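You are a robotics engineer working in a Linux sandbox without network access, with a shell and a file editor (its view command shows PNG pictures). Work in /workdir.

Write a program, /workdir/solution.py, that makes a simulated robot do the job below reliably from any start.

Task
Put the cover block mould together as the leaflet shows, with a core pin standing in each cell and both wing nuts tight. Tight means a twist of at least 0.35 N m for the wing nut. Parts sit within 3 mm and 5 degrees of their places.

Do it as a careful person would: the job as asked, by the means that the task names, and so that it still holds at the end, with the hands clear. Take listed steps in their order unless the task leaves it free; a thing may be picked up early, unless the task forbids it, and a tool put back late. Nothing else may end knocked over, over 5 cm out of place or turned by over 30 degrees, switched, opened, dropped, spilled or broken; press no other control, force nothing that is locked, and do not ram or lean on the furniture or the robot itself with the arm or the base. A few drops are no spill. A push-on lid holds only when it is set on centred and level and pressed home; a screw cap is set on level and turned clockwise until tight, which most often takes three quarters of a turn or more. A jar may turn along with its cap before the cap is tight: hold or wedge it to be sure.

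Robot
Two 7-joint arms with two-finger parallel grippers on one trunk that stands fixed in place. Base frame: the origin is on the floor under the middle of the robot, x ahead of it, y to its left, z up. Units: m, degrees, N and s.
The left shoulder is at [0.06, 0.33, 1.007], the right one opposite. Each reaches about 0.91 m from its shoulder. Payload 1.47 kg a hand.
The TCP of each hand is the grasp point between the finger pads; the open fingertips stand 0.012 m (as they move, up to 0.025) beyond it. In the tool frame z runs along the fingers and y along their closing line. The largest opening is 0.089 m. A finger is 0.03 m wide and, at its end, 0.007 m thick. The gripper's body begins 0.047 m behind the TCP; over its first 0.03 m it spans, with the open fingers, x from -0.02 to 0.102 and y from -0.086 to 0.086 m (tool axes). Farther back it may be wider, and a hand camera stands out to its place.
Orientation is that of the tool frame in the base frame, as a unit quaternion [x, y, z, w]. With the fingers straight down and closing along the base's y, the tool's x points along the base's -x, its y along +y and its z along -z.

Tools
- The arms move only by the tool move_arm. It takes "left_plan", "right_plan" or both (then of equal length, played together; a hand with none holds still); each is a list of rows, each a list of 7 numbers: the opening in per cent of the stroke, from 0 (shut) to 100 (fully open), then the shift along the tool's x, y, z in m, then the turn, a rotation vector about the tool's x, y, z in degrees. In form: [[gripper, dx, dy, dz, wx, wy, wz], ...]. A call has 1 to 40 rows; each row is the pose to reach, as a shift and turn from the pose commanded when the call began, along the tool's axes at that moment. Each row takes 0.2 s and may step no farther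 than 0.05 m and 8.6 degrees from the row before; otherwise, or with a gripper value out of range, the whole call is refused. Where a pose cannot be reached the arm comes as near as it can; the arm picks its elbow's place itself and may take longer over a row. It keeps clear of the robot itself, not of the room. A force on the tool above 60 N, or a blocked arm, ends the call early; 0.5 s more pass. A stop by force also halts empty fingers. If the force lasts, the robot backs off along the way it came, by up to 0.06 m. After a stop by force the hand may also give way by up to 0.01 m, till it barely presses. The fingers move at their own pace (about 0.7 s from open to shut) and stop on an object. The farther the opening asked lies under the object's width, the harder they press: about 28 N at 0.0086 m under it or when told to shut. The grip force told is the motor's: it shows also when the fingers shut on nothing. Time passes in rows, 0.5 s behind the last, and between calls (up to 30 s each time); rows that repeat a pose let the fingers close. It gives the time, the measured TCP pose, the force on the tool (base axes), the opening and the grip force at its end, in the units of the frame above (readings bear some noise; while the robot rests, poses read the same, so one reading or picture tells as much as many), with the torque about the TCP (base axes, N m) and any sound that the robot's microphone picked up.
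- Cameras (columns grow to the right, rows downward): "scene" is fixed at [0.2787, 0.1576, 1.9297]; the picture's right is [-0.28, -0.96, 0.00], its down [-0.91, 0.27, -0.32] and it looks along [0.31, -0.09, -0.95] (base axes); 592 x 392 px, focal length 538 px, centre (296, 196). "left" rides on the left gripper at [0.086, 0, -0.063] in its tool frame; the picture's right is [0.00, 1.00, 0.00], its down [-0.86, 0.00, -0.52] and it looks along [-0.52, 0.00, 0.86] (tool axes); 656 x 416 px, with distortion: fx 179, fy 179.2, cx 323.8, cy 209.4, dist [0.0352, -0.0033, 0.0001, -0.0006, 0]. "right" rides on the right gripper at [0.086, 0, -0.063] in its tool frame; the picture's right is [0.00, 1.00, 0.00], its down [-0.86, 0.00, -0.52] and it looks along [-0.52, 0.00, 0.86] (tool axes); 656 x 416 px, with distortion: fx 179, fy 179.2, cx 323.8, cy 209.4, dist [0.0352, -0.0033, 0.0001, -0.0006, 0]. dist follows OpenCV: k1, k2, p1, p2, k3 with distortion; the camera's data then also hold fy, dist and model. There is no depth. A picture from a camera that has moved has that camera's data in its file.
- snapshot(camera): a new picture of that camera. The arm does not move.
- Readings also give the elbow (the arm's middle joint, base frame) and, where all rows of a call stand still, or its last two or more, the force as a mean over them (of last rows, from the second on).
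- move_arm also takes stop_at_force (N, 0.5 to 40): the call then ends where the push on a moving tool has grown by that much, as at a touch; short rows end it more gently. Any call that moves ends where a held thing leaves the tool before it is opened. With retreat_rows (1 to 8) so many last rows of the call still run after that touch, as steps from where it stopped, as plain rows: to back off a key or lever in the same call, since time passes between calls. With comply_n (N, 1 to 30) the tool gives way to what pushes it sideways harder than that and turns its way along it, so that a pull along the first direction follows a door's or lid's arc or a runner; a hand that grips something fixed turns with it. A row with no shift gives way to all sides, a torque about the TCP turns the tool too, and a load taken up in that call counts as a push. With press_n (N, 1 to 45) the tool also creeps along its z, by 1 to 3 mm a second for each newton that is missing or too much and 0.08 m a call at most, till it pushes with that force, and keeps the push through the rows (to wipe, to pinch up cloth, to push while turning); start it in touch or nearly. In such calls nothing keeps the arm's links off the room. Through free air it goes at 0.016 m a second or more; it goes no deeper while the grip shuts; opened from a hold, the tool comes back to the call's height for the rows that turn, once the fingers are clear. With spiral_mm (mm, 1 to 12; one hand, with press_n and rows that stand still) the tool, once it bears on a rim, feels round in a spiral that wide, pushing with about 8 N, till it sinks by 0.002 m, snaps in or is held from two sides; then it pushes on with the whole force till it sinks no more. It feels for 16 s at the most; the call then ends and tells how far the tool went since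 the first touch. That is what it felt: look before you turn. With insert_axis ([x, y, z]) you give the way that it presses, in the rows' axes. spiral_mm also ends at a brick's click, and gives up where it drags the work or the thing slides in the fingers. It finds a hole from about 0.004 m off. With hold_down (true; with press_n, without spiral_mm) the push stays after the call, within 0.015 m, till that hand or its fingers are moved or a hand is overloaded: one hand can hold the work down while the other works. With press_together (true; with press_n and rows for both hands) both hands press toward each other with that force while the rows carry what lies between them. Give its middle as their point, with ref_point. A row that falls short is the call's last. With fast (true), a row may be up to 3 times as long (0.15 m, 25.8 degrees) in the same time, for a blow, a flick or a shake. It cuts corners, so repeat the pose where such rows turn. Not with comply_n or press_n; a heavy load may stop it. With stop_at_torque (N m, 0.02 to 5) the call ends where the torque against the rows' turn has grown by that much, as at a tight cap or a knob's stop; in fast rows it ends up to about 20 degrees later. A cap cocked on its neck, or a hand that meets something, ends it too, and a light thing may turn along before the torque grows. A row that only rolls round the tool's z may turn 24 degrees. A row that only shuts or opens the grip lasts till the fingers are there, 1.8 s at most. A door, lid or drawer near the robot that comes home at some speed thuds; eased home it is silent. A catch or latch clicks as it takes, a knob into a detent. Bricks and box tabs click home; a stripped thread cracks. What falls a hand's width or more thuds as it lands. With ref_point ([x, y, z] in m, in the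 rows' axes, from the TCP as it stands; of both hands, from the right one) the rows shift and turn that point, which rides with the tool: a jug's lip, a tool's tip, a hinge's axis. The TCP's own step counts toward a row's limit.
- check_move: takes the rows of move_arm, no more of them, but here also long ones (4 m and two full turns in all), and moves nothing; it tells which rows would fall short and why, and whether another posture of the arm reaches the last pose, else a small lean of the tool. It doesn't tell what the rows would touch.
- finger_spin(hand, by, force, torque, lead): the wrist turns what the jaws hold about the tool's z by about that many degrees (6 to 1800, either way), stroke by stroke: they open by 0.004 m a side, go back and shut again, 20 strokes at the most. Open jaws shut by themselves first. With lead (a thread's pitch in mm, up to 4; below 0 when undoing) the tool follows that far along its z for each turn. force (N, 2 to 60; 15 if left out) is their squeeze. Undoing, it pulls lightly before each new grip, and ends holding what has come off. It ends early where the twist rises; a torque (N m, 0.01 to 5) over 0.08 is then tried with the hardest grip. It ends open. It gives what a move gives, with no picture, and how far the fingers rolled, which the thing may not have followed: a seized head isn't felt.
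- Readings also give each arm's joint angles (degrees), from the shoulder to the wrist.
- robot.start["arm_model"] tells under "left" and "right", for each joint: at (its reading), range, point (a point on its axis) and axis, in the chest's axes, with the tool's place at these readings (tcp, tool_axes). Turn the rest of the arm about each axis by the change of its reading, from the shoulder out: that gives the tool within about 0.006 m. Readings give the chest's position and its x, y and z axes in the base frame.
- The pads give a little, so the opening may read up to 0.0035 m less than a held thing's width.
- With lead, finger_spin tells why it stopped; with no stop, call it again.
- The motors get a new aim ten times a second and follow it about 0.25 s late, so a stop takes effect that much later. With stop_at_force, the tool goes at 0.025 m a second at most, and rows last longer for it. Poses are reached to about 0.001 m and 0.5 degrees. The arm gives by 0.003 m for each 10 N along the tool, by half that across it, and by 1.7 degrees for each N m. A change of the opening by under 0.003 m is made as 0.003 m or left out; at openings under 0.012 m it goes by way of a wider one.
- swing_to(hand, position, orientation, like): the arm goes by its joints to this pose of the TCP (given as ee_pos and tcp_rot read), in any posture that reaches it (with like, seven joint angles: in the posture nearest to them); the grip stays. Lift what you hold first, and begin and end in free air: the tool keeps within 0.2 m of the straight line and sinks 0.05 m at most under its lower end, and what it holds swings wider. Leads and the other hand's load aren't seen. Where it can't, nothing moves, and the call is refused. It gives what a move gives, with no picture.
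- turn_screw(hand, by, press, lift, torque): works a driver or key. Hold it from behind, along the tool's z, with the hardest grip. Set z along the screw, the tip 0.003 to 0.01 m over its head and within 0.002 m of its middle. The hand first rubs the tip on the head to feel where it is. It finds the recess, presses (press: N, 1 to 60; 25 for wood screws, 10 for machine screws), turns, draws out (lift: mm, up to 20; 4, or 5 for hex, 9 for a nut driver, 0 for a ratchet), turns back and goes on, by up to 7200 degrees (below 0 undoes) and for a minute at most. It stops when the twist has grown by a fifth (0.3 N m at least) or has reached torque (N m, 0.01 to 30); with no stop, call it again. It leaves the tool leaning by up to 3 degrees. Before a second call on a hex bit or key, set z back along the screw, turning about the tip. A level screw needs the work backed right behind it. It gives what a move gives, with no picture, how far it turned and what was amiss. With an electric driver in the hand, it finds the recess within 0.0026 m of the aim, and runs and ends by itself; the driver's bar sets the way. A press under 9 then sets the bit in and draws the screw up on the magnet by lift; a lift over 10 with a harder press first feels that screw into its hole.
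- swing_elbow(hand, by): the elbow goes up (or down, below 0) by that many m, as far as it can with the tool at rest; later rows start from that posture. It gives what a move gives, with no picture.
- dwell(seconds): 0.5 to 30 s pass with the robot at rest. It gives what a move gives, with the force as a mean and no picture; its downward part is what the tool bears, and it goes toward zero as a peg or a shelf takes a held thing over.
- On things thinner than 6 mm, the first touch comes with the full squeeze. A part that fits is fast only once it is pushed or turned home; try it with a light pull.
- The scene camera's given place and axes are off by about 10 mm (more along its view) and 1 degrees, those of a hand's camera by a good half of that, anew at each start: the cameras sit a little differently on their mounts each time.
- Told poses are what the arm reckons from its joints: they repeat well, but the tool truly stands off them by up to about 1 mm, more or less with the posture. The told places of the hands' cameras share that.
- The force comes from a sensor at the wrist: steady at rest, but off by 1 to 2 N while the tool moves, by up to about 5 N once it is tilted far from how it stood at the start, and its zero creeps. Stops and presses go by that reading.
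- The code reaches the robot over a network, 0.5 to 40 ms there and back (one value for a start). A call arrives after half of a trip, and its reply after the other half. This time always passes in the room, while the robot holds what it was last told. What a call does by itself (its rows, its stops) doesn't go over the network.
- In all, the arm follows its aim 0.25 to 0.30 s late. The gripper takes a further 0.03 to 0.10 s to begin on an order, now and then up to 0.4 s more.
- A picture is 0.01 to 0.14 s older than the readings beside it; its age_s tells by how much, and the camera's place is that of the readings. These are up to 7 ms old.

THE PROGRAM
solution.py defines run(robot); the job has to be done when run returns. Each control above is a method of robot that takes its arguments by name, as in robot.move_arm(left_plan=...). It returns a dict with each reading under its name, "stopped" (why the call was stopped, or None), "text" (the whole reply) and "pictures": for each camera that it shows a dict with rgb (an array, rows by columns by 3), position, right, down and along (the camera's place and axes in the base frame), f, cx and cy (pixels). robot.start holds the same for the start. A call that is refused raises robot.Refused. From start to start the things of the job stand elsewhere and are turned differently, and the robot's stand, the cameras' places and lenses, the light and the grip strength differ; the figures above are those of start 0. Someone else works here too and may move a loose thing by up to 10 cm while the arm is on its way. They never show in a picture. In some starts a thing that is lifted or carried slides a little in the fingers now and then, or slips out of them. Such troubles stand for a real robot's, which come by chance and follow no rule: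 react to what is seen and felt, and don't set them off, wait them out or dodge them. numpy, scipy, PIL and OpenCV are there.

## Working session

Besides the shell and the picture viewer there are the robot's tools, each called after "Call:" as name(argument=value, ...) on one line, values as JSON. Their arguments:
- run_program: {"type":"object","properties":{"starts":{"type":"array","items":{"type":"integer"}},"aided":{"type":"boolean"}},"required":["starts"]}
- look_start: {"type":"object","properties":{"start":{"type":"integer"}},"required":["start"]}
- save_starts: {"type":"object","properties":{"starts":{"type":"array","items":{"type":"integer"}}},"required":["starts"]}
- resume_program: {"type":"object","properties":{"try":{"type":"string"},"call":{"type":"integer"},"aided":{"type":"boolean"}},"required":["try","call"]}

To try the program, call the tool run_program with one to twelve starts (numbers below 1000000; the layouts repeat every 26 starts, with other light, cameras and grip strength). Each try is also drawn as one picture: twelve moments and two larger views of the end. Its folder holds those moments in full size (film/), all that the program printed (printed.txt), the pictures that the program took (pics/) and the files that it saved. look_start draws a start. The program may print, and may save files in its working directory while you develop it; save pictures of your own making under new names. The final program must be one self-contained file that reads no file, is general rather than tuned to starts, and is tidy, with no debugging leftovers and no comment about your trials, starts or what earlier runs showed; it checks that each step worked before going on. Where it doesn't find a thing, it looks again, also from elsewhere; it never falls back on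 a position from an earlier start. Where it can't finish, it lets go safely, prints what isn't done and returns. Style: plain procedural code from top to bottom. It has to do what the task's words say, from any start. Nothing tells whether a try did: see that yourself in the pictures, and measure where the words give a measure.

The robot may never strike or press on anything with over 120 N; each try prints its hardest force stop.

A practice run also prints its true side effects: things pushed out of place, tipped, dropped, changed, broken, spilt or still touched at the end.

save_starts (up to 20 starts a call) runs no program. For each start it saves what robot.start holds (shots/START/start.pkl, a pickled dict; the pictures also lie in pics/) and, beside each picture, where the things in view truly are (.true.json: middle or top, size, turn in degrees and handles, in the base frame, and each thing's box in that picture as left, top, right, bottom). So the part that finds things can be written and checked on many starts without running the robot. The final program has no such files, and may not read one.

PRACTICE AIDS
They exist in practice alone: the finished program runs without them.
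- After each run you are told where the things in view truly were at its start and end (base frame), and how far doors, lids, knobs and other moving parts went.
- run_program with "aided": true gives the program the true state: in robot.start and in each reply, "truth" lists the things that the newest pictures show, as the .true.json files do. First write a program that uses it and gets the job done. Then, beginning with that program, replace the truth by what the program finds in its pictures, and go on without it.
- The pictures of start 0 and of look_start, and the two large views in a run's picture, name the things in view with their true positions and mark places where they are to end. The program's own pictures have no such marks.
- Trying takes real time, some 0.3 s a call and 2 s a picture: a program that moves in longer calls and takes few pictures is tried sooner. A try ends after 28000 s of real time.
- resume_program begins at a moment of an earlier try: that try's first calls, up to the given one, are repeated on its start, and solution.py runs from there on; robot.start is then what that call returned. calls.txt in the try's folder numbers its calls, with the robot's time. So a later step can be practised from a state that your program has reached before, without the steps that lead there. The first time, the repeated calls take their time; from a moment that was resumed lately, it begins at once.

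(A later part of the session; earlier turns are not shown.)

```bash
cd /workdir && ls && wc -l src/*.py && cat build.sh && cat src/p6_job.py
```

```text
__pycache__
build.sh
dev
pics
runs
shots
solution.py
src
start0
tmp
  275 src/p1_shapes.py
  531 src/p2_vision.py
  240 src/p3_motion.py
  201 src/p4_survey.py
  190 src/p5_plan.py
  328 src/p6_job.py
 1765 total
#!/bin/bash
# build.sh dev|final
cd /workdir
if [ "$1" = final ]; then cat src/p*.py | grep -v '# dev$' > solution.py; else cat src/p*.py dev/hook.py > solution.py; fi
python3 -m py_compile solution.py && wc -l solution.py

# ---------------------------------------------------------------- handling the parts

def approach(hand, grasp, gap):
    park(other_hand(hand))
    set_opening(hand, gap)
    travel(hand, backed(grasp, HOVER))


def take(part, move):
    """Looks whether the part is still where it was, grips it and lifts it."""
    hand, planned = move["hand"], part["pose"]
    approach(hand, move["grasp"], move["gap"])
    seen = recognise(part, [planned], [look(hand)], (0.003, 0.003, 0), (0, 0, 4))
    if seen is None:
        lose(part, "is no longer where it was")
    if part["kind"] == "pin" and planned[2, 2] > 0.9:
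        seen[:3, :3] = planned[:3, :3]
    part["pose"] = seen
    grasp = seen @ inverse(planned) @ move["grasp"]
    move_straight(hand, backed(grasp, HOVER - 0.01))
    if lower(hand, grasp, 8) > 0.004:
        withdraw(hand)
        lose(part, "could not be reached")
    set_opening(hand, 0)
    if not holds_width(hand, move["width"]):
        set_opening(hand, move["gap"])
        withdraw(hand)
        lose(part, "was not gripped")
    miss = apply(inverse(tool_pose(hand)), grasp[:3, 3]) * [1, 0, 1]
    part.update({"hand": hand, "width": move["width"], "in hand": frame(miss) @ inverse(move["on part"])})
    world["held"] = part
    rise(hand, max(HOVER, mm(ENTRY[part["kind"]]) + 0.005))


def drag(part, hand, touch, shift):
    """Presses the shut fingertips on a part and draws it along."""
    log("PLAN drag", part["kind"], hand, heading_and_lean(touch)[1].round(), shift)  # dev
    approach(hand, raised(touch, 0.015), 0)
    move_straight(hand, raised(touch, 0.015))
    lower(hand, raised(touch, -0.008), 4)
    pressed = raised(tool_pose(hand), -0.005)
    move_straight(hand, pressed, 0.002)
    move_straight(hand, moved(pressed, shift), 0.004, stop_at_force=30)
    forget(part)
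    withdraw(hand)


def check_grip(part, view):
    """Measures how the part sits between the pads. Of a thin part, seen edge-on, only a slide down shows."""
    tool, leeway = tool_pose(part["hand"]), 1 if part["width"] > 0.008 else 0.05
    down = unit(tool[2, 1] * tool[:3, 1] - UP)
    axes = np.column_stack([np.cross(tool[:3, 1], down), tool[:3, 1], down])
    guesses = [moved(part["pose"], slide * down) for slide in np.arange(0, 0.027, 0.003)]
    seen = recognise(part, guesses, [view], (0.002 * leeway, 0.0003, 0.003), (0.3, 4 * leeway, 0.3), axes)
    if seen is not None:
        log("   in hand change", np.round((inverse(tool) @ seen - part["in hand"])[:3, 3] * 1000, 1), turn_of(inverse(tool) @ seen @ inverse(part["in hand"])).round(1))  # dev
        part["pose"], part["in hand"] = seen, inverse(tool) @ seen


def carrying(part, pose, height=0.0):
    """The tool's pose that has the held part at a height over a pose."""
    return raised(pose, height) @ inverse(part["in hand"])


def release(part):
    world["held"] = None
    set_opening(part["hand"], release_gap(part["width"]))


def set_down(part, pose):
    hand = part["hand"]
    travel(hand, carrying(part, pose, 0.05))
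    check_grip(part, look(hand))
    move_straight(hand, carrying(part, pose, 0.035))
    lower(hand, carrying(part, pose, -0.004), 5)
    release(part)
    part["pose"] = pose
    withdraw(hand)


def aim(part, target):
    """Brings the held part over its place; returns that place as the hand's own camera sees it from there."""
    hand, plate, entry = part["hand"], world["plate"], mm(ENTRY[part["kind"]])
    move_straight(hand, carrying(part, target, entry + 0.015))
    view = look(hand)
    check_grip(part, view)
    seen, support = fit_pose("plate", plate["pose"], [view], things_but(plate), (0.001, 0.001, 0), (0, 0, 0.3), reaches=(3, 2))
    log("   plate", support, np.round((seen @ inverse(plate["pose"]) @ target - target)[:3, 3] * 1000, 1), turn_of(seen @ inverse(plate["pose"])).round(2))  # dev
    target = seen @ inverse(plate["pose"]) @ target
    move_straight(hand, carrying(part, target, entry + 0.006))
    return target


def let_pin_stand(pin, target):
    """Lets go of a pin gently. It has play in its hole; if it tips, it is gripped and set upright again."""
    hand, foot = pin["hand"], target[:3, 3]
    target = raised(target, (pin["pose"] - target)[2, 3])
    centred = carrying(pin, target)
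    for regrips_left in range(5, -1, -1):
        move_straight(hand, carrying(pin, target))
        world["held"] = None
        set_opening(hand, pin["width"] + 0.001)
        release(pin)
        seen = recognise(pin, leanings(target), [look(hand)], (0.001, 0.001, 0.001), (2, 2, 0))
        if seen is None or angle_between(seen[:3, 2], UP) < 1.8 or not regrips_left:
            return
        along_pads = turn_of(seen @ inverse(target)) @ centred[:3, 1] * centred[:3, 1]
        move_straight(hand, frame(foot, along_pads / 2) @ frame(-foot) @ centred)
        set_opening(hand, 0)
        guesses = [moved(target, turn=along_pads)] + leanings(target)
        seen = recognise(pin, guesses, [look(hand)], (0.001, 0.001, 0.001), (2, 2, 0))
        pin["in hand"] = inverse(tool_pose(hand)) @ (guesses[0] if seen is None else seen)
        world["held"] = pin


def insert(part, target):
    """Lowers the held part into its place, feeling for the way in where it meets a rim."""
    hand, entry = part["hand"], mm(ENTRY[part["kind"]])
    travel(hand, carrying(part, target, world["plate"]["pose"][2, 3] + OVER_MOULD - target[2, 3]))
    for _ in range(2):
        seen = aim(part, target)
        home = carrying(part, seen, -0.003)
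        short = lower(hand, home, 10)
        log("   short", round(short * 1000 - 3, 1))  # dev
        if short > 0.0065:
            short = lower(hand, home, 16)
            log("   short again", round(short * 1000 - 3, 1))  # dev
        if short > 0.0065:
            follow(hand, [world["aim"][hand]] * 3, press_n=10, spiral_mm=4, insert_axis=(-UP @ home[:3, :3]).tolist())
            short = lower(hand, raised(tool_pose(hand), home[2, 3] - tool_pose(hand)[2, 3]), 8)
            log("   short after spiral", round(short * 1000 - 3, 1))  # dev
        if short < max(0.0065, entry / 2):
            if part["kind"] == "pin":
                let_pin_stand(part, seen)
            else:
                release(part)
            part["pose"] = target
            withdraw(hand)
            return
        rise(hand, entry + 0.018 - short)
    raise RuntimeError(f"a {part['kind']} did not go in")


def twist(hand, axis, angle, step, lead=0.0, **options):
    """Turns the hand clockwise about an upright axis, and lets it sink by lead for each full turn."""
    count = int(np.ceil(abs(angle) / step))
    start = frame(-axis) @ world["aim"][hand]
    return follow(hand, [frame(axis - lead * turn / 360 * UP, -turn * UP) @ start
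                         for turn in angle * np.arange(1, count + 1) / count], **options)


def start_thread(nut, place):
    """Sets the held nut on its stud and gives it a half turn, until a light pull shows that it has caught."""
    hand, entry, stud = nut["hand"], mm(ENTRY["nut"]), place_pose(place)[:3, 3]
    heading = bearing(stud - SHOULDER[hand]) + TWIST_ROLL
    target = frame(stud, bearing((tool_frame(stud, heading) @ nut["in hand"])[:3, 0]) * UP)
    for _ in range(4):
        travel(hand, carrying(nut, target, entry + 0.03))
        seen = aim(nut, target)
        axis = seen[:3, 3]
        lower(hand, carrying(nut, seen, entry - 0.008), 5)
        log("   nut short", round((nut["pose"][2, 3] - seen[2, 3] - entry) * 1000, 1))  # dev
        if twist(hand, axis, HALF_TURN, 8, mm(THREAD_PITCH) + 0.001, stop_at_torque=0.25):
            twist(hand, axis, -abs(wrap(heading - heading_of(hand))), 8, mm(THREAD_PITCH))
        elif move_straight(hand, raised(world["aim"][hand], 0.005), 0.001, stop_at_force=4):
            release(nut)
            nut["pose"] = frame(axis + entry * UP, (heading_of(hand) + 90) * UP)
            return
        rise(hand, 0.02)
    raise RuntimeError("a nut did not catch on its stud")


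def wind_on(hand, axis, angle, snug):
    """Turns the gripped nut on, in small steps once it is snug; returns the twist that it then takes."""
    end, twists = heading_of(hand) - angle, [0.0, 0.0, 0.0]
    if snug or twist(hand, axis, angle, 12, mm(THREAD_PITCH), stop_at_torque=SNUG_TWIST):
        for _ in range(round((wrap(heading_of(hand) - end - 90) + 90) / 3)):
            twist(hand, axis, 3, 3)
            twists.append(world["reply"][hand + "_moment"][2])
            if np.median(twists[-3:]) >= TIGHT_TWIST:
                break
        log("   twists", np.round(twists[3:], 2))  # dev
    return np.median(twists[-3:])


def tighten(nut, place, hand):
    """Winds a nut down its stud until it is tight. It is held by its hub, where the pads' edges drive the wings."""
    seat, wide = place_pose(place)[2, 3], release_gap(mm(WING_SPAN))
    axis, to_go = np.append(nut["pose"][:2, 3], seat), nut["pose"][2, 3] - seat
    end = bearing(axis - SHOULDER[hand]) - TWIST_ROLL
    angle, torque = min((bearing(nut["pose"][:3, 0]) - end - 10) % 180 + 10, HALF_TURN), 0.0
    for _ in range(24):
        hub = tool_frame(axis + (max(to_go + mm(0.6), mm(4)) + fingertip(mm(HUB_WIDTH))) * UP, end + angle)
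        if np.linalg.norm((tool_pose(hand) - hub)[:3, 3]) > 0.03:
            approach(hand, hub, wide)
        twist(hand, axis, wrap(heading_of(hand) - end - 90) + 90 - angle, 22.5)
        move_straight(hand, hub)
        set_opening(hand, 0)
        on_stud = holds_width(hand, mm(HUB_WIDTH))
        if on_stud:
            torque = wind_on(hand, axis, angle, torque > SNUG_TWIST)
        set_opening(hand, wide)
        to_go, angle = to_go - mm(THREAD_PITCH) * angle / 360, HALF_TURN
        if not on_stud or torque >= TIGHT_TWIST:
            break
    log("   to go", to_go)  # dev
    nut["pose"] = frame(axis, (heading_of(hand) + 20) * UP)
    rise(hand, HOVER)
    if torque < TIGHT_TWIST or to_go > 0.007:
        lose(nut, "did not come tight on its block")


def put_away(part):
    """Sets the held part down on a free spot, in whichever way its grip allows."""
    others = things_but(part)
    way = {"hand": part["hand"], "on part": inverse(part["in hand"]), "width": part["width"], "cost": 0, "taking": 0}
    for (turn, _), spot in product(stages_of(part["kind"]), free_spots([part["pose"][:3, 3]], others, 0.06)[:25]):
        for move in moves_to_spot(part, [way], turn, spot, others)[:1]:
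            set_down(part, move["target"])
            forget(part)
            return


def let_down(part):
    """Lowers the held part onto whatever is under it, and lets go."""
    lower(part["hand"], raised(world["aim"][part["hand"]], -0.3), 5)
    release(part)
    forget(part)
    withdraw(part["hand"])


def lift_clear(hand):
    if tool_pose(hand)[2, 3] < world["bench"][2, 3] + 0.13:
        move_straight(hand, drawn_back(hand, raised(tool_pose(hand), HOVER), 0, 0), 0.004, stop_at_force=20)


# ---------------------------------------------------------------- the job

def attempt(action, *arguments):
    """Runs an action and tells whether it went through."""
    try:
        action(*arguments)
        return True
    except (RuntimeError, world["robot"].Refused) as setback:
        print("Setback:", setback)
        return False


def recover():
    """Gets the hands up and empty after a setback."""
    for hand in HANDS:
        attempt(lift_clear, hand)
    for action in (put_away, put_away, let_down, let_down, release):
        if world["held"]:
            attempt(action, world["held"])


def work_on(kind):
    """Fits one loose part of a kind, or else moves it to where it can be fitted from."""
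    for part in parts_of(kind):
        if part["pose"] is None:
            find_again(part)
    loose, places = [part for part in parts_of(kind) if part["place"] is None], open_places(kind)
    distances = np.array([[np.linalg.norm((place_pose(place) - part["pose"])[:2, 3]) for part in loose]
                          for place in places])
    pairs = zip(*linear_sum_assignment(distances ** 2 - (distances < 0.03)))
    row, column = min(pairs, key=lambda pair: min(distances[pair], 0.09))
    part, place = loose[column], places[row]
    if kind == "nut" and distances[row, column] < 0.004 and part["pose"][2, 2] > 0.98:
        tighten(part, place, nearest_hand(part["pose"][:3, 3]))
    elif not sits_at(kind, part["pose"], place):
        move = plan_next(part, place)
        if not move:
            drag(part, *plan_drag(part) or lose(part, "lies out of the fingers' reach"))
            return
        log("PLAN", kind, place, move["hand"], round(move["cost"]), round(move["gap"], 3), heading_and_lean(move["grasp"])[1].round(), "stays" in move and ("STOPOVER", move["stays"], move["target"][:3, 3].round(3)))  # dev
        take(part, move)
        if "stays" in move:
            set_down(part, move["target"])
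            if not move["stays"]:
                forget(part)
            return
        if kind == "nut":
            start_thread(part, place)
            tighten(part, place, move["hand"])
        else:
            insert(part, move["target"])
    part["place"] = place


def inspect(kind):
    """Looks whether the fitted parts of a kind sit in their places; those that do not count as lost."""
    views = look_closely(world["plate"]["pose"])
    for part in parts_of(kind):
        seen = seen_at(part, part["place"], views)
        if seen is None or not sits_at(kind, seen, part["place"]):
            print(f"Setback: a {kind} does not sit in its place")
            forget(part)


def fit_all(kind):
    for _ in range(len(PLACES[kind]) + SPARE_TRIES):
        if not attempt(work_on, kind):
            recover()
        if not open_places(kind) and kind != "nut":
            attempt(inspect, kind)
        if not open_places(kind):
            return
    raise RuntimeError(f"the {kind}s could not all be fitted")


def assemble():
    find_things(survey())
    for kind in PLACES:
        fit_all(kind)


def run(robot):
    plate = {"kind": "plate", "pose": None}
    world.update(robot=robot, reply=robot.start, held=None, plate=plate, things=[plate])
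    forget_calibration()
    world.update(opening=dict.fromkeys(HANDS, STROKE), aim={hand: tool_pose(hand) for hand in HANDS})
    attempt(assemble)
    for hand in HANDS:
        attempt(park, hand)
    undone = [f"{len(open_places(kind))} x {kind}" for kind in PLACES if open_places(kind)]
    print("Not fitted: " + ", ".join(undone) if undone else "The mould is put together.")
```

```bash
cd /workdir && cat src/p5_plan.py
```

```text
# ---------------------------------------------------------------- choosing hand and grip

def lowest_point(grasp, gap):
    """How high the hand's lowest corner is over the bench."""
    return apply(grasp, hand_shape(round(1000 * gap))["corners"])[:, 2].min() - world["bench"][2, 3]


def off_the_bench(grasp, width, point, beyond):
    """The grasp with the pads slid up until they clear the bench, or None if they then miss the point held."""
    too_low = max(min((point[2] - world["bench"][2, 3]) / 4, 0.003) - lowest_point(grasp, width), 0)
    aside = np.clip(2 * too_low * grasp[2, 0], -0.011, 0.011)
    back = max(too_low - aside * grasp[2, 0], 0) / -grasp[2, 2]
    return grasp @ frame((aside, 0, -back)) if back < beyond + 0.001 else None


def grips(part):
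    """Yields the ways to take a part, each with the tool's pose on the bench and in the part's frame.

    A grip may be askew: the closing pads then turn the part square to them, about the point held.
    """
    for number, (across, width, point, beyond) in enumerate(HOLDS[part["kind"]]):
        if abs((part["pose"] @ frame(turn=across))[2, 1]) > 0.72:
            continue
        self_squaring = part["kind"] in ("side", "block", "nut") and width != WING_SPAN
        skews = [(0, 0, 0)] + self_squaring * [(0, 0, -20), (0, 0, 20), (-10, 0, 0), (10, 0, 0)]
        for flip, pitch, skew in product((0, 180), np.arange(-180, 180, 7.5), skews):
            square = tool_frame(mm(point), flip, across)
            pitched = frame(turn=(0, pitch, 0)) @ frame((0, 0, mm(beyond) - fingertip(mm(width))))
            ideal = part["pose"] @ square @ frame(turn=skew) @ pitched
            if lean_of(ideal) > LEAN_LIMIT:
                continue
            squared = ideal @ inverse(square @ pitched)
            grasp = off_the_bench(ideal, mm(width), apply(part["pose"], mm(point)), mm(beyond))
            for slack in () if grasp is None else (0.010, 0.005):
                yield {"grasp": grasp, "squared": squared, "on part": inverse(squared) @ grasp, "width": mm(width),
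                       "gap": min(mm(width) + 2 * slack + 0.0007 * np.abs(skew).max(), STROKE),
                       "straight": number == 0 and pitch == 0,
                       "cost": 50 * any(skew) + 1500 * np.linalg.norm(grasp - ideal)
                       + 25 * (number > 0 and part["kind"] != "pin")}


def strain(hand, pose, height):
    """What it costs to lean, roll and stretch for a pose; infinite if the way down to it is out of reach."""
    above = raised(pose, height)
    if lean_of(pose) > LEAN_LIMIT or not (within_reach(hand, pose) and within_reach(hand, above)):
        return np.inf
    stretch, roll = stretch_and_roll(hand, above)
    return lean_of(pose) + abs(roll) / 30 + 20 * stretch + 800 * max(stretch - 0.63, 0)


def awkwardness(hand, pose, gap, others):
    """What it costs to bring the hand to a pose with a cramped wrist or close by other things."""
    swivel, bend, roll = upright_posture(hand, pose)[4:]
    if abs(swivel) > 110 or abs(roll) > 168 or lowest_point(pose, gap) < 0 or elbow_excess(hand, pose):
        return np.inf
    room, things = 0.009, obstacles(others, parked(other_hand(hand)))
    for on_the_way in (pose, backed(pose, 0.02), backed(pose, 0.04), backed(pose, 0.06), raised(pose, 0.03)):
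        room = clearance(hand_shape(round(1000 * gap)), on_the_way, things, room)
        if room < 0.0025:
            return np.inf
    return 8000 * (0.009 - room) + 4 * max(20 - bend, 0)


def plan_move(part, ways, targets, height, others):
    """The cheapest of the ways to carry the part to one of the target poses, or None."""
    options = [(way["cost"] + strain(way["hand"], target @ way["on part"], height), way, target)
               for way in ways if way.get("taking") != np.inf for target in targets]
    best, least = None, np.inf
    for cost, way, target in sorted(options, key=lambda option: option[0]):
        if cost >= least:
            break
        if "taking" not in way:
            way["taking"] = awkwardness(way["hand"], way["grasp"], way["gap"], others + [part])
        cost += way["taking"]
        if cost < least:
            cost += awkwardness(way["hand"], target @ way["on part"], release_gap(way["width"]), others)
        if cost < least:
            best, least = dict(way, target=target, cost=cost), cost
    return best


def release_gap(width):
    return width + 0.012


def ways_to_take(part, others):
    """The grips that a hand can reach, each with that hand."""
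    shape = world["shapes"][part["kind"]]
    room = clearance(shape, part["pose"], others, 0.003) - 0.001
    ways = [dict(grip, hand=hand, cost=grip["cost"] + strain(hand, grip["grasp"], HOVER))
            for grip in grips(part) for hand in HANDS]
    return [way for way in ways if way["cost"] < np.inf and clearance(shape, way["squared"], others, 0.003) > room]


def plan_fitting(part, place, others):
    """A move straight to the part's place in the mould. A nut has to be held by its wing tips, from above."""
    kind = part["kind"]
    ways = [way for way in ways_to_take(part, others) if kind != "nut" or way["straight"]]
    targets = [place_pose(place) @ frame(turn=turn * UP) for turn in range(0, 360, 30 if kind == "nut" else SYMMETRY[kind])]
    return plan_move(part, ways, targets, mm(ENTRY[kind]) + 0.015, others)


def free_spots(near, others, spacing):
    """Spots on the bench that have room round them, by their distance from the near points and from a shoulder."""
    spots = apply(world["bench"], grid(BENCH - 0.15, spacing)).reshape(-1, 3)
    for thing in others:
        spots = spots[distance_to(world["shapes"][thing["kind"]], apply(inverse(thing["pose"]), spots)) > 0.055]
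    stretch = np.array([np.linalg.norm((spots - SHOULDER[hand])[:, :2], axis=1) for hand in HANDS]).min(axis=0)
    detour = sum(np.linalg.norm(spots - point, axis=1) for point in near)
    return spots[np.argsort(detour + 3 * np.maximum(np.abs(stretch - 0.52) - 0.06, 0))]


def moves_to_spot(part, ways, turn, spot, others):
    """The moves that set the part down on a spot in this turn, one for each heading that works, cheapest first."""
    kind = part["kind"]
    rests = [resting(kind, turn)] + (kind != "side" and turn != UPRIGHT) * [resting(kind, turn) @ frame(turn=180 * UP)]
    moves = []
    for rest in rests:
        suited = [way for way in ways if lean_of(rest @ way["on part"]) < LEAN_LIMIT
                  and lowest_point(frame(spot) @ rest @ way["on part"], way["width"]) > 0]
        for heading in range(0, 360, 30):
            target = frame(spot, heading * UP) @ rest
            if clearance(world["shapes"][kind], target, others, 0.05) > 0.04:
                move = plan_move(part, suited, [target], HOVER, others)
                moves += [dict(move, ground=frame(spot, heading * UP))] if move else []
    return sorted(moves, key=lambda move: move["cost"])


def stages_of(kind):
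    """The turns in which a part can be set down, each with the one that it ends in; the most useful come first."""
    return [(UPRIGHT, UPRIGHT)] + SETTLES.get(kind, []) + [(turn, turn) for turn in FALLEN[kind]]


def plan_stopover(part, place, others, stages, spots):
    """A move to a spot on the bench from which the part can be fitted, or brought to an earlier one of the stages."""
    ways = ways_to_take(part, others)
    for number, (turn, settled) in enumerate(stages):
        tries = ((spot, move) for spot in spots[:80:1 if turn == UPRIGHT else 5]
                 for move in moves_to_spot(part, ways, turn, spot, others)[:2 if settled == UPRIGHT else 12])
        for spot, move in islice(tries, 36):
            then = dict(part, pose=move["ground"] @ resting(part["kind"], settled))
            fitting = plan_fitting(then, place, others)
            if fitting and fitting["cost"] < (90 if settled == UPRIGHT else np.inf):
                return dict(move, stays=turn == settled)
            if settled != UPRIGHT and plan_stopover(then, place, others, stages[:number], [spot]):
                return dict(move, stays=turn == settled)
    return None


def plan_next(part, place):
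    """The next move of a part: straight to its place, unless that is awkward and a stopover is possible."""
    others, goal = things_but(part), place_pose(place)[:3, 3]
    fitting = plan_fitting(part, place, others)
    if fitting and (fitting["cost"] < 130 or part["kind"] == "pin"):
        return fitting
    spots = free_spots([part["pose"][:3, 3], goal], others, 0.04)
    spots = spots[np.linalg.norm((spots - SHOULDER[nearest_hand(goal)])[:, :2], axis=1) < 0.66]
    return plan_stopover(part, place, others, stages_of(part["kind"]), spots) or fitting


def openness(part, shift, others):
    """How much room a part has on a way along the bench, and how handy it lies at the end."""
    points = apply(part["pose"], world["shapes"][part["kind"]]["points"]) + shift * [[[0.3]], [[0.65]], [[1]]]
    room = np.min([distance_to(world["shapes"][thing["kind"]], apply(inverse(thing["pose"]), points))
                   for thing in others], axis=0)
    end = middle_of(part) + shift
    stretch = np.linalg.norm((end - SHOULDER[nearest_hand(end)])[:2])
    return np.minimum(room, 0.06).mean() + 2 * min(room.min(), 0) - 0.3 * max(abs(stretch - 0.55) - 0.1, 0)


def plan_drag(part):
    """Where to set the shut fingertips on a part that cannot be gripped, and the shift that draws it into the open."""
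    others, core = things_but(part), apply(part["pose"], world["shapes"][part["kind"]]["core"])
    touches = []
    for hand, outward, sideways, roll in product(HANDS, range(0, 61, 10), (0, -20, 20), range(-150, 151, 30)):
        out = unit((core - SHOULDER[hand]) * [1, 1, 0])
        pose = tool_frame((0, 0, 0), bearing(out) + roll, outward * np.cross(out, UP) + sideways * out)
        tips = apply(pose, box(-0.015, 0.015, -0.007, 0.007, fingertip(0), fingertip(0)))
        pose = moved(pose, core - tips[tips[:, 2] < tips[:, 2].min() + 0.001].mean(axis=0))
        if strain(hand, pose, HOVER) < np.inf:
            while clearance(hand_shape(0), pose, [part], 0.001) < 0:
                pose = raised(pose, 0.003)
            touches.append((strain(hand, pose, 0.03) + awkwardness(hand, pose, 0, others), hand, pose))
    for shift in sorted(ring(0, 0, 0, 0.06), key=lambda shift: -openness(part, shift, others))[:8]:
        for cost, hand, pose in sorted(touches, key=lambda touch: touch[0]):
            way = [moved(pose, share * shift) for share in (0.25, 0.5, 0.75, 1)]
            if cost < np.inf and all(strain(hand, on, 0.03) + awkwardness(hand, on, 0, others) < np.inf for on in way):
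                return hand, pose, shift
    return None
```

```bash
cd /workdir && cat src/p1_shapes.py src/p3_motion.py
```

```text
"""Puts the cover block mould together: sides, dividers, end blocks, wing nuts, core pins.

Things are found by colour and outline in the hand cameras, which are first calibrated on the
mould's base plate. Poses are 4 x 4 matrices in the base frame, in metres and degrees.
"""
from functools import cache
from itertools import islice, product

import cv2
import numpy as np
from scipy.ndimage import gaussian_filter
from scipy.optimize import linear_sum_assignment
from scipy.spatial import ConvexHull
from scipy.spatial.transform import Rotation

HANDS = ("left", "right")
MIRROR = {"left": 1, "right": -1}
UP = np.array([0.0, 0.0, 1.0])

# The robot.
SHOULDER = {"left": np.array([0.06, 0.33, 1.007]), "right": np.array([0.06, -0.33, 1.007])}
UPPER_ARM, FOREARM = 0.2977, 0.3512
ELBOW_OFFSET, ELBOW_STRAIGHT = 10.2, 22.9
WRIST_BEHIND, WRIST_ASIDE = 0.247, 0.076
STRETCH_RANGE = (0.25, 0.644)
ROLL_LIMIT, LEAN_LIMIT = 160.0, 62.0
STROKE = 0.0887
CAMERA_AT = np.array([0.086, 0.0, -0.063])
CLEAR_SIGHT = np.array([-0.34, 0.0, 0.94])

# The mould's proportions in millimetres; its true size is measured.
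PLATE_THICKNESS = 16.0
CELL_PITCH = 56.0
STUD_X, STUD_HEIGHT = 103.0, 62.0
THREAD_PITCH = 1.5
RACK_FLOOR, RACK_SLOT_X = 6.0, 25.0
BLOCK_HEIGHT = 49.6
PIN_DEPTH = 12.0

# The leaflet's steps in order: each part's places on the plate as (x, y, z, heading).
PLACES = {
    "side": [(0, 36, 0, 180), (0, -36, 0, 0)],
    "divider": [(-CELL_PITCH / 2, 0, 0, 0), (CELL_PITCH / 2, 0, 0, 0)],
    "block": [(-STUD_X, 0, 0, 0), (STUD_X, 0, 0, 0)],
    "nut": [(-STUD_X, 0, BLOCK_HEIGHT, 0), (STUD_X, 0, BLOCK_HEIGHT, 0)],
    "pin": [(-CELL_PITCH, 0, -PIN_DEPTH, 0), (0, 0, -PIN_DEPTH, 0), (CELL_PITCH, 0, -PIN_DEPTH, 0)],
}
# How far above its place a part first meets the mould, and the turn after which it looks the same.
ENTRY = {"side": 12.0, "divider": 40.0, "block": STUD_HEIGHT, "nut": STUD_HEIGHT - BLOCK_HEIGHT, "pin": PIN_DEPTH}
SYMMETRY = {"side": 360, "divider": 180, "block": 180, "nut": 180, "pin": 30}

# Where a part can be held: the turn that puts the closing line (y) across it, the width between
# the pads, the point held, and how far the fingertips reach beyond that point.
ACROSS_X, ACROSS_Y, ACROSS_Z = (0, 0, 90), (0, 0, 0), (90, 0, 0)
WING_SPAN, HUB_WIDTH, PIN_HEAD = 50.6, 22.0, (0, 0, 66)
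HOLDS = {
    "side": [(ACROSS_Y, 22, (0, 0, 26), 12), (ACROSS_Z, 40, (0, 0, 20), 8)],
    "divider": [(ACROSS_X, 6, (0, 0, 50), 9), (ACROSS_Y, 26, (0, 0, 52), 7), (ACROSS_Y, 56.8, (0, 0, 28), 7)],
    "block": [(ACROSS_X, 44, (0, y, 35), 12) for y in (0, -18, 18)]
             + [(across, width, (x, 0, z), 9) for x in (-12, 12)
                for across, width, z in ((ACROSS_Y, 49, 15), (ACROSS_Z, BLOCK_HEIGHT, BLOCK_HEIGHT / 2))],
    "nut": [(ACROSS_X, WING_SPAN, (0, 0, 17), 10), (ACROSS_Y, 4.2, (-19, 0, 20), 5), (ACROSS_Y, 4.2, (19, 0, 20), 5)],
    "pin": [((0, 0, heading), 18, PIN_HEAD, 9) for heading in range(0, 180, 30)],
}
# The turns in which a part lies still when it has fallen over, those nearest to being stood up first.
FALLEN = {"side": [(90, 0, 0), (-90, 0, 0)], "divider": [(0, 90, 0)], "pin": [(0, 85, 0)],
          "block": [(59, 0, 0), (0, 90, 0), (180, 0, 0)], "nut": [(90, 0, 0), (123, 0, 0)]}
# Tilts at which a part can be let go, each with the turn in which it then comes to rest.
UPRIGHT = (0, 0, 0)
SETTLES = {"block": [((0, 25, 0), UPRIGHT), ((22, 0, 0), UPRIGHT), ((78, 0, 0), (59, 0, 0))],
           "nut": [((30, 0, 0), UPRIGHT)], "side": [((0, 90, 0), (0, 90, 0)), ((0, -90, 0), (0, -90, 0))]}

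# The share of their outline by which things with faint edges are believed.
LEAST_OUTLINE = {"pin": 0.3, "nut": 0.4, "cube": 0.36}

HOVER = 0.06
OVER_MOULD = 0.095
SNUG_TWIST, TIGHT_TWIST = 0.2, 0.55
TWIST_ROLL, HALF_TURN = 135.0, 179.0
SPARE_TRIES = 8

# Half the length and width of the bench top round the plate. Walls stand behind it and to its right.
BENCH = np.array([0.60, 0.42])

# What is known so far: the robot's last reply, the calibration, the shapes and the things.
world = {}


# ---------------------------------------------------------------- poses

def frame(position=(0, 0, 0), turn=(0, 0, 0)):
    pose = np.eye(4)
    pose[:3, :3] = cv2.Rodrigues(np.radians(np.asarray(turn, float)))[0]
    pose[:3, 3] = position
    return pose


def apply(pose, points):
    return np.asarray(points) @ pose[:3, :3].T + pose[:3, 3]


def inverse(pose):
    return np.linalg.inv(pose)


def turn_of(pose):
    return Rotation.from_matrix(pose[:3, :3]).as_rotvec(degrees=True)


def moved(pose, shift=(0, 0, 0), turn=(0, 0, 0)):
    """The pose turned about its own origin and shifted, both along the base's axes."""
    result = frame(turn=turn) @ pose
    result[:3, 3] = pose[:3, 3] + shift
    return result


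def raised(pose, height):
    return moved(pose, height * UP)


def backed(pose, distance):
    """A pose of the tool, drawn back along its fingers."""
    return pose @ frame((0, 0, -distance))


def enlarged(growth):
    return np.diag([1 + growth, 1 + growth, 1 + growth, 1])


def bearing(vector):
    return np.degrees(np.arctan2(vector[1], vector[0]))


def angle_between(a, b):
    return np.degrees(np.arctan2(np.linalg.norm(np.cross(a, b)), np.dot(a, b)))


def wrap(angle):
    return (angle + 180.0) % 360.0 - 180.0


def unit(vectors):
    return vectors / np.maximum(np.linalg.norm(vectors, axis=-1, keepdims=True), 1e-12)


def mm(length):
    """A length of the mould's proportions at its measured size, in metres."""
    return np.asarray(length, float) * 0.001 * world["scale"]


# ---------------------------------------------------------------- shapes

def box(x0, x1, y0, y1, z0, z1):
    return np.array([[x, y, z] for x in (x0, x1) for y in (y0, y1) for z in (z0, z1)], float)


def ring(x, y, z, radius, corners=16):
    angle = np.arange(corners) * 2 * np.pi / corners
    return np.column_stack([x + radius * np.cos(angle), y + radius * np.sin(angle), np.full(corners, z)])


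def lathe(x, y, profile):
    return np.vstack([ring(x, y, z, radius) for radius, z in profile])


def mirrored(half_thickness, outline):
    """A solid that is symmetric in x and y, from one half of its outline in (y, z)."""
    return np.array([[x, side * y, z] for x in (-half_thickness, half_thickness)
                     for side in (-1, 1) for y, z in outline], float)


def hull_planes(corners):
    planes = ConvexHull(corners).equations
    return planes[np.unique(planes.round(5), axis=0, return_index=True)[1]]


def make_shape(solids, marks=(), spacing=0.003):
    """A shape of convex solids, with points along their edges and along outlines on top faces.

    Each row of "edges" holds a point, the edge's direction and the normals of its two faces.
    """
    planes = [hull_planes(solid) for solid in solids]
    lines = [(a, b, UP, UP) for mark in marks for a, b in zip(mark, np.roll(mark, 1, axis=0))]
    for solid in solids:
        hull = ConvexHull(solid)
        normals = hull.equations[:, :3]
        for face, neighbours in enumerate(hull.neighbors):
            for opposite, other in enumerate(neighbours):
                if other > face and normals[face] @ normals[other] < 0.9999:
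                    a, b = solid[np.delete(hull.simplices[face], opposite)]
                    lines.append((a, b, normals[face], normals[other]))
    edges = []
    for a, b, first, second in lines:
        count = max(1, round(np.linalg.norm(b - a) / spacing))
        edges += [(a + (b - a) * (k + 0.5) / count, unit(b - a), first, second) for k in range(count)]
    edges = np.array(edges)
    buried = np.zeros(len(edges), bool)
    for face, other in ((2, 3), (3, 2)):
        beside = edges[:, 0] + 0.0003 * edges[:, face] - 0.0001 * edges[:, other]
        for plane in planes:
            buried |= (beside @ plane[:, :3].T + plane[:, 3]).max(axis=1) < 0
    corners = np.vstack(solids)
    return {"solids": solids, "planes": planes, "edges": edges[~buried], "corners": corners,
            "points": np.vstack([corners, edges[:, 0]]), "half": np.ptp(corners, axis=0) / 2,
            "inner": np.vstack([(solid + solid.mean(axis=0)) / 2 for solid in solids]),
            "middle": (corners.min(axis=0) + corners.max(axis=0)) / 2,
            "core": max(solids, key=lambda solid: ConvexHull(solid).volume).mean(axis=0),
            "radius": np.linalg.norm(np.ptp(corners, axis=0)) / 2}


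def build_shapes():
    """Each thing stands upright on the origin of its frame; the plate's origin is in its top."""
    wing = [(9, 2.7), (13.2, 2.7), (21.3, 10), (25, 15), (25, 19.4), (22.5, 24.5), (16.3, 24.5), (9, 11.9)]
    tab = mirrored(3, [(13, 40), (13, 57), (10, 60)])
    slab = box(-150, 150, -70, 70, -PLATE_THICKNESS, 0)
    designs = {
        "slab": ([slab], [], 8),
        "plate": ([slab] + [lathe(x, 0, [(5, 0), (5, STUD_HEIGHT)]) for x in (-STUD_X, STUD_X)]
                  + [lathe(x, y, [(4, 0), (4, 11)]) for x in (-CELL_PITCH, CELL_PITCH) for y in (-38, 38)],
                  [[(-55, -67, 0), (55, -67, 0), (55, -53, 0), (-55, -53, 0)]], 6),
        "side": ([box(-125, 125, -11, 7, 0, 40)]
                 + [box(a, b, 7, 11, 0, 40) for a, b in ((-125, -32), (-24, 24), (32, 125))],
                 [ring(x, -2, 40, 5.5) for x in (-CELL_PITCH, CELL_PITCH)], 4),
        "divider": ([mirrored(3, [(25.5, 0), (28.4, 3), (28.4, 40)]), tab], [], 2),
        "block": ([mirrored(22, [(20.5, 0), (24.5, 4), (24.5, 39.5)]), box(-22, 22, -46, 46, 39.5, 49.6)],
                  [ring(0, 0, 49.6, 6.2)], 3),
        "nut": ([lathe(0, 0, [(11.8, 0), (9.7, 12)])]
                + [[(side * x, y, z) for x, z in wing for y in (-2.1, 2.1)] for side in (-1, 1)],
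                [ring(0, 0, 12, 5.3)], 2),
        "pin": ([lathe(0, 0, [(2.8, 0), (4, 2), (4, 56)]), lathe(0, 0, [(9, 56), (9, 74.5), (7.5, 76)])], [], 3),
        "divider pair": ([solid + [x, 0, RACK_FLOOR] for x in (-RACK_SLOT_X, RACK_SLOT_X)
                          for solid in (mirrored(3, [(28.4, 14), (28.4, 40)]), tab)], [], 2),
        "divider rack": ([box(a, b, -35, 35, 0, 20) for a, b in ((-46, -29), (-21, 21), (29, 46))], [], 10),
        "pin rack": ([box(-72, 72, -18, 18, 0, 28)], [], 10),
        "cube": ([box(-25, 25, -25, 25, 0, 40)], [], 10),
        "leaflet foot": ([box(-210, 210, -12, 12, 0, 4)], [], 50),
        "leaflet sheet": ([[(x, y, z) for x in (-210, 210) for y, z in ((-96, 0), (45, 265), (-94, 0))]], [], 10),
        "leaflet": ([[(x, y, z) for x in (-210, 210) for y, z in ((-96, 0), (45, 265), (96, 0))]], [], 10),
    }
    world["shapes"] = {kind: make_shape([mm(s) for s in solids], [mm(m) for m in marks], 0.001 * spacing)
                       for kind, (solids, marks, spacing) in designs.items()}
    right, back = BENCH + 0.04
    world["shapes"]["walls"] = make_shape([box(right, 1, -1, 1, 0, 1), box(-1, 1, back, 1, 0, 1)], spacing=1)
    world["shapes"]["bench"] = make_shape([box(-1, 1, -1, 1, -1, 0)], spacing=2)


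def distance_to(shape, points):
    """How far points lie outside a shape; negative within it."""
    return np.min([(points @ planes[:, :3].T + planes[:, 3]).max(axis=-1) for planes in shape["planes"]], axis=0)


def fingertip(gap):
    """How far the fingertips stand beyond the TCP; they swing on links as they close."""
    return np.sqrt(0.055 ** 2 - (gap / 2 - 0.0089) ** 2) - 0.030


def gripper_solids(gap):
    """Fingers, knuckles, links and palm in the tool frame."""
    pad, tip = gap / 2, fingertip(gap)
    finger = [box(-0.015, 0.015, pad, pad + 0.007, tip - 0.018, tip),
              box(-0.016, 0.016, pad, pad + 0.012, tip - 0.042, tip - 0.018),
              np.vstack([box(-0.016, 0.016, pad, pad + 0.020, tip - 0.045, tip - 0.038),
                         box(-0.008, 0.008, pad, pad + 0.036, tip - 0.070, tip - 0.052),
                         box(-0.008, 0.008, 0.012, 0.060 + 0.6 * pad, -0.085, -0.070),
                         box(-0.018, 0.018, 0.011, 0.030, -0.085, -0.070)])]
    return finger + [solid * [1, -1, 1] for solid in finger] + [box(-0.022, 0.022, -0.045, 0.045, -0.085, -0.047)]


@cache
def hand_shape(gap_mm):
    """The gripper with its body, the wrist and the camera on its stalk."""
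    body = lathe(0, 0, [(0.034, -0.07), (0.045, -0.12), (0.055, -0.30)])
    camera = box(0.068, 0.104, -0.018, 0.018, -0.082, -0.045)
    stalk = np.vstack([camera, box(0.03, 0.05, -0.01, 0.01, -0.17, -0.14)])
    return make_shape(gripper_solids(0.001 * gap_mm) + [body, stalk], spacing=0.008)

# ---------------------------------------------------------------- moving

def call(control, hand, aim, arguments):
    """Moves a hand and keeps track of the part in it; returns why the move was stopped, or None."""
    world["reply"] = getattr(world["robot"], control)(**arguments)
    stopped, part = world["reply"]["stopped"], world["held"]
    world["aim"][hand] = tool_pose(hand) if stopped or "press_n" in arguments else aim
    if part:
        part["pose"] = tool_pose(part["hand"]) @ part["in hand"]
        gap = world["reply"][part["hand"] + "_finger_gap"]
        if gap < 0.002:
            world["held"] = None
            lose(part, "slipped out of the fingers")
        if not holds_width(part["hand"], part["width"]):
            part["width"] = gap
            raise RuntimeError(f"a {part['kind']} shifted in the fingers")
    return stopped


def forget(part):
    part["last seen"], part["pose"], part["place"] = part["pose"], None, None


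def lose(part, why):
    forget(part)
    raise RuntimeError(f"a {part['kind']} {why}")


def holds_width(hand, width):
    return abs(world["reply"][hand + "_finger_gap"] - width) < 0.003


def tool_pose(hand, reply=None):
    reply = reply or world["reply"]
    turn = Rotation.from_quat(reply[hand + "_tcp_rot"]).as_rotvec(degrees=True)
    return frame(reply[hand + "_ee_pos"] + world["offset"][hand], turn)


def tool_frame(position, heading, lean=(0, 0, 0)):
    """Fingers down with the camera toward the heading, then turned by the lean."""
    return frame(position, lean) @ frame(turn=(0, 0, heading)) @ frame(turn=(180, 0, 0))


def lean_of(pose):
    return np.degrees(np.arccos(np.clip(-pose[2, 2], -1, 1)))


def heading_and_lean(pose):
    lean = unit(np.cross(-UP, pose[:3, 2])) * angle_between(-UP, pose[:3, 2])
    return bearing((frame(turn=-lean) @ pose)[:3, 0]), lean


def heading_of(hand):
    return heading_and_lean(world["aim"][hand])[0]


def stretch_and_roll(hand, pose):
    """The distance from shoulder to wrist, and about how far the last joint is turned."""
    out = (pose[:3, 3] - SHOULDER[hand]) @ pose[:3, :3]
    return np.hypot(np.hypot(*out[:2]) - WRIST_ASIDE, out[2] - WRIST_BEHIND), bearing(out)


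def within_reach(hand, pose):
    stretch, roll = stretch_and_roll(hand, pose)
    return STRETCH_RANGE[0] < stretch < STRETCH_RANGE[1] and abs(roll) < ROLL_LIMIT


def poses_between(hand, start, end, step=0.04):
    """A straight way that turns the hand round the side on which its last joint has room."""
    (heading, lean), (end_heading, end_lean) = heading_and_lean(start), heading_and_lean(end)
    turn = stretch_and_roll(hand, end)[1] - stretch_and_roll(hand, start)[1]
    turn += wrap(end_heading - heading - turn)
    if abs(turn) > 345:
        turn = wrap(turn)
    shift = end[:3, 3] - start[:3, 3]
    count = int(max(np.linalg.norm(shift) / step, (abs(turn) + np.linalg.norm(end_lean - lean)) / 8)) + 1
    return [tool_frame(start[:3, 3] + share * shift, heading + share * turn, lean + share * (end_lean - lean))
            for share in np.arange(1, count + 1) / count]


def follow(hand, poses, **options):
    opening = float(np.clip(100 * world["opening"][hand] / STROKE, 0, 100))
    for first in range(0, len(poses), 30):
        batch = poses[first:first + 30]
        steps = [inverse(world["aim"][hand]) @ pose for pose in batch]
        rows = [[opening, *step[:3, 3].tolist(), *turn_of(step).tolist()] for step in steps]
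        stopped = call("move_arm", hand, batch[-1], {hand + "_plan": rows, **options})
        if stopped:
            return stopped
    return None


def move_straight(hand, pose, step=0.015, **options):
    return follow(hand, poses_between(hand, world["aim"][hand], pose, step) + 2 * [pose], **options)


def viewpoint(hand, target, roll, height, outward=0, sideways=0):
    """A pose that has the target in clear sight; the hand leans outward as far as its reach demands."""
    out = unit((target - SHOULDER[hand]) * [1, 1, 0])
    for extra in range(0, 200, 5):
        lean = min(outward + extra, 30)
        pose = tool_frame((0, 0, 0), bearing(out) + roll, lean * np.cross(out, UP) + sideways * out)
        camera, sight = apply(pose, [CAMERA_AT, CLEAR_SIGHT])
        distance = (height + max(camera[2], 0)) / -sight[2]
        pose = moved(pose, target - distance * sight - camera - 0.003 * (outward + extra - lean) * out)
        if stretch_and_roll(hand, pose)[0] < STRETCH_RANGE[1] - 0.02:
            break
    return pose


def upright_posture(hand, pose):
    """About the joint angles that reach the pose with the elbow straight up."""
    roll = stretch_and_roll(hand, pose)[1]
    for _ in range(3):
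        wrist = apply(pose @ frame(turn=roll * UP), (-WRIST_ASIDE, 0, -WRIST_BEHIND)) - SHOULDER[hand]
        stretch = np.linalg.norm(wrist)
        at_shoulder, at_elbow = (np.degrees(np.arccos(np.clip((a * a + b * b - c * c) / (2 * a * b), -1, 1)))
                                 for a, b, c in ((UPPER_ARM, stretch, FOREARM), (UPPER_ARM, FOREARM, stretch)))
        lift, bend = angle_between(UP, wrist) - at_shoulder - ELBOW_OFFSET, ELBOW_STRAIGHT + 180 - at_elbow
        forearm = frame(turn=(0, 0, bearing(wrist))) @ frame(turn=(0, lift + bend, 0))
        roll = bearing(forearm[:3, 2] @ pose[:3, :3])
    fingers, mirror = pose[:3, 2] @ forearm[:3, :3], MIRROR[hand]
    return [float(angle) for angle in (-mirror * bearing(wrist), lift, 0, bend, -mirror * bearing(fingers),
                                       angle_between(UP, fingers), mirror * roll)]


def swing(hand, pose):
    position = (pose[:3, 3] - world["offset"][hand]).tolist()
    orientation = Rotation.from_matrix(pose[:3, :3]).as_quat().tolist()
    return call("swing_to", hand, pose, {"hand": hand, "position": position, "orientation": orientation,
                                         "like": upright_posture(hand, pose)})


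def set_opening(hand, gap):
    world["opening"][hand] = min(gap, STROKE)
    follow(hand, [world["aim"][hand]])


def other_hand(hand):
    return HANDS[1 - HANDS.index(hand)]


def nearest_hand(point):
    return min(HANDS, key=lambda hand: np.linalg.norm(point - SHOULDER[hand]))


def toward_wall(point):
    """How far a point lies along the bench toward the wall at its right end."""
    return (point - world["bench"][:3, 3]) @ world["bench"][:3, 0]


def elbow_excess(hand, pose):
    """By how much the elbow comes too near the wall; as near as the shoulder is always safe."""
    turn, lift = upright_posture(hand, pose)[:2]
    upper_arm = frame(SHOULDER[hand], -MIRROR[hand] * turn * UP) @ frame(turn=(0, lift + ELBOW_OFFSET, 0))
    allowed = max(toward_wall(SHOULDER[hand]) + 0.02, BENCH[0] - 0.13)
    return max(toward_wall(apply(upper_arm, UPPER_ARM * UP)) - allowed, 0)


def parked(hand, roll=0):
    place = SHOULDER[hand] * [0, 1.09, 0] + [0.30, 0, 1.07]
    place += np.clip(toward_wall(place) - (BENCH[0] - 0.11), 0, 0.08) * np.array([1.6, 0.8, 0])
    return tool_frame(place, bearing(place - SHOULDER[hand]) + roll)


def obstacles(things, idle_hand):
    return things + [{"kind": "walls", "pose": world["bench"]}, {"kind": "hand", "pose": idle_hand}]


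def room_on_way(hand, poses, enough):
    """The least distance of the hand, and of the part in it, from everything else."""
    part = world["held"]
    things = obstacles(things_but(part) + [bench_top()], tool_pose(other_hand(hand)))
    shape = hand_shape(round(1000 * world["reply"][hand + "_finger_gap"]))
    for pose in poses:
        enough = clearance(shape, pose, things, enough)
        if part:
            enough = clearance(world["shapes"][part["kind"]], pose @ part["in hand"], things, enough)
    return enough


def drawn_back(hand, pose, height, pull):
    """The pose lifted to at least a height and drawn toward the shoulder, farther if the reach demands."""
    inward = unit((SHOULDER[hand] - pose[:3, 3]) * [1, 1, 0])
    spare = (SHOULDER[hand] - pose[:3, 3]) @ inward - 0.3
    pose = moved(pose, max(height - pose[2, 3], 0) * UP + np.clip(spare, 0, pull) * inward)
    while stretch_and_roll(hand, pose)[0] > STRETCH_RANGE[1]:
        pose = moved(pose, 0.002 * inward)
    return pose


def clear_way(hand, end):
    """The legs of the lowest way to a pose that keeps clear of everything known; near its ends it may be tighter."""
    start = world["aim"][hand]
    ends = [(pose[:3, 3], room_on_way(hand, [pose], 0.025)) for pose in (start, end)]
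    elbow_at_ends = max(elbow_excess(hand, start), elbow_excess(hand, end))

    def is_clear(pose, wanted, elbow_allowed):
        needed = min(wanted, *(room + 0.1 * np.linalg.norm(pose[:3, 3] - point) for point, room in ends))
        return elbow_excess(hand, pose) < elbow_allowed and room_on_way(hand, [pose], wanted) >= needed - 0.003

    low, high = sorted((start[2, 3], end[2, 3]))
    heights = [low] + [min(high + lift, world["bench"][2, 3] + 0.42) for lift in (0, 0.03, 0.06, 0.1, 0.16, 0.26)]
    for wanted, elbow_slack in ((0.025, 0.002), (0.02, 0.02), (0.012, 0.04)):
        for pull, height in sorted(product((0, 0.05, 0.12, 0.22), heights), key=sum):
            corners = [start, drawn_back(hand, start, height, pull), drawn_back(hand, end, height, pull), end]
            legs = [poses_between(hand, a, b, 0.015) for a, b in zip(corners, corners[1:]) if not np.allclose(a, b)]
            if all(is_clear(pose, wanted, elbow_at_ends + elbow_slack) for leg in legs for pose in leg):
                return legs
    raise RuntimeError(f"the {hand} hand has no clear way")


def travel(hand, end):
    for leg in clear_way(hand, drawn_back(hand, end, 0, 0)):
        tilting = angle_between(leg[0][:3, 2], leg[-1][:3, 2])
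        for stage in np.array_split(leg, int(max(len(leg) / 13, tilting / 25)) + 1):
            if swing(hand, stage[-1]):
                raise RuntimeError(f"the {hand} hand was stopped on its way")


def park(hand):
    """Draws a hand back to its shoulder, out of the other's way."""
    if np.linalg.norm((tool_pose(hand) - parked(hand))[:3, 3]) > 0.02:
        rolls = (np.clip(stretch_and_roll(hand, tool_pose(hand))[1], -100, 100), 0, 90, -90)
        travel(hand, max((parked(hand, roll) for roll in rolls), key=lambda pose: room_on_way(hand, [pose], 0.03)))


def lower(hand, pose, force):
    """Goes slowly to a pose, or until a touch; returns how far above the pose the hand ended."""
    move_straight(hand, pose, 0.004, stop_at_force=force)
    return tool_pose(hand)[2, 3] - pose[2, 3]


def rise(hand, height):
    move_straight(hand, drawn_back(hand, raised(world["aim"][hand], height), 0, 0))


def withdraw(hand):
    move_straight(hand, drawn_back(hand, backed(world["aim"][hand], HOVER), 0, 0))
```

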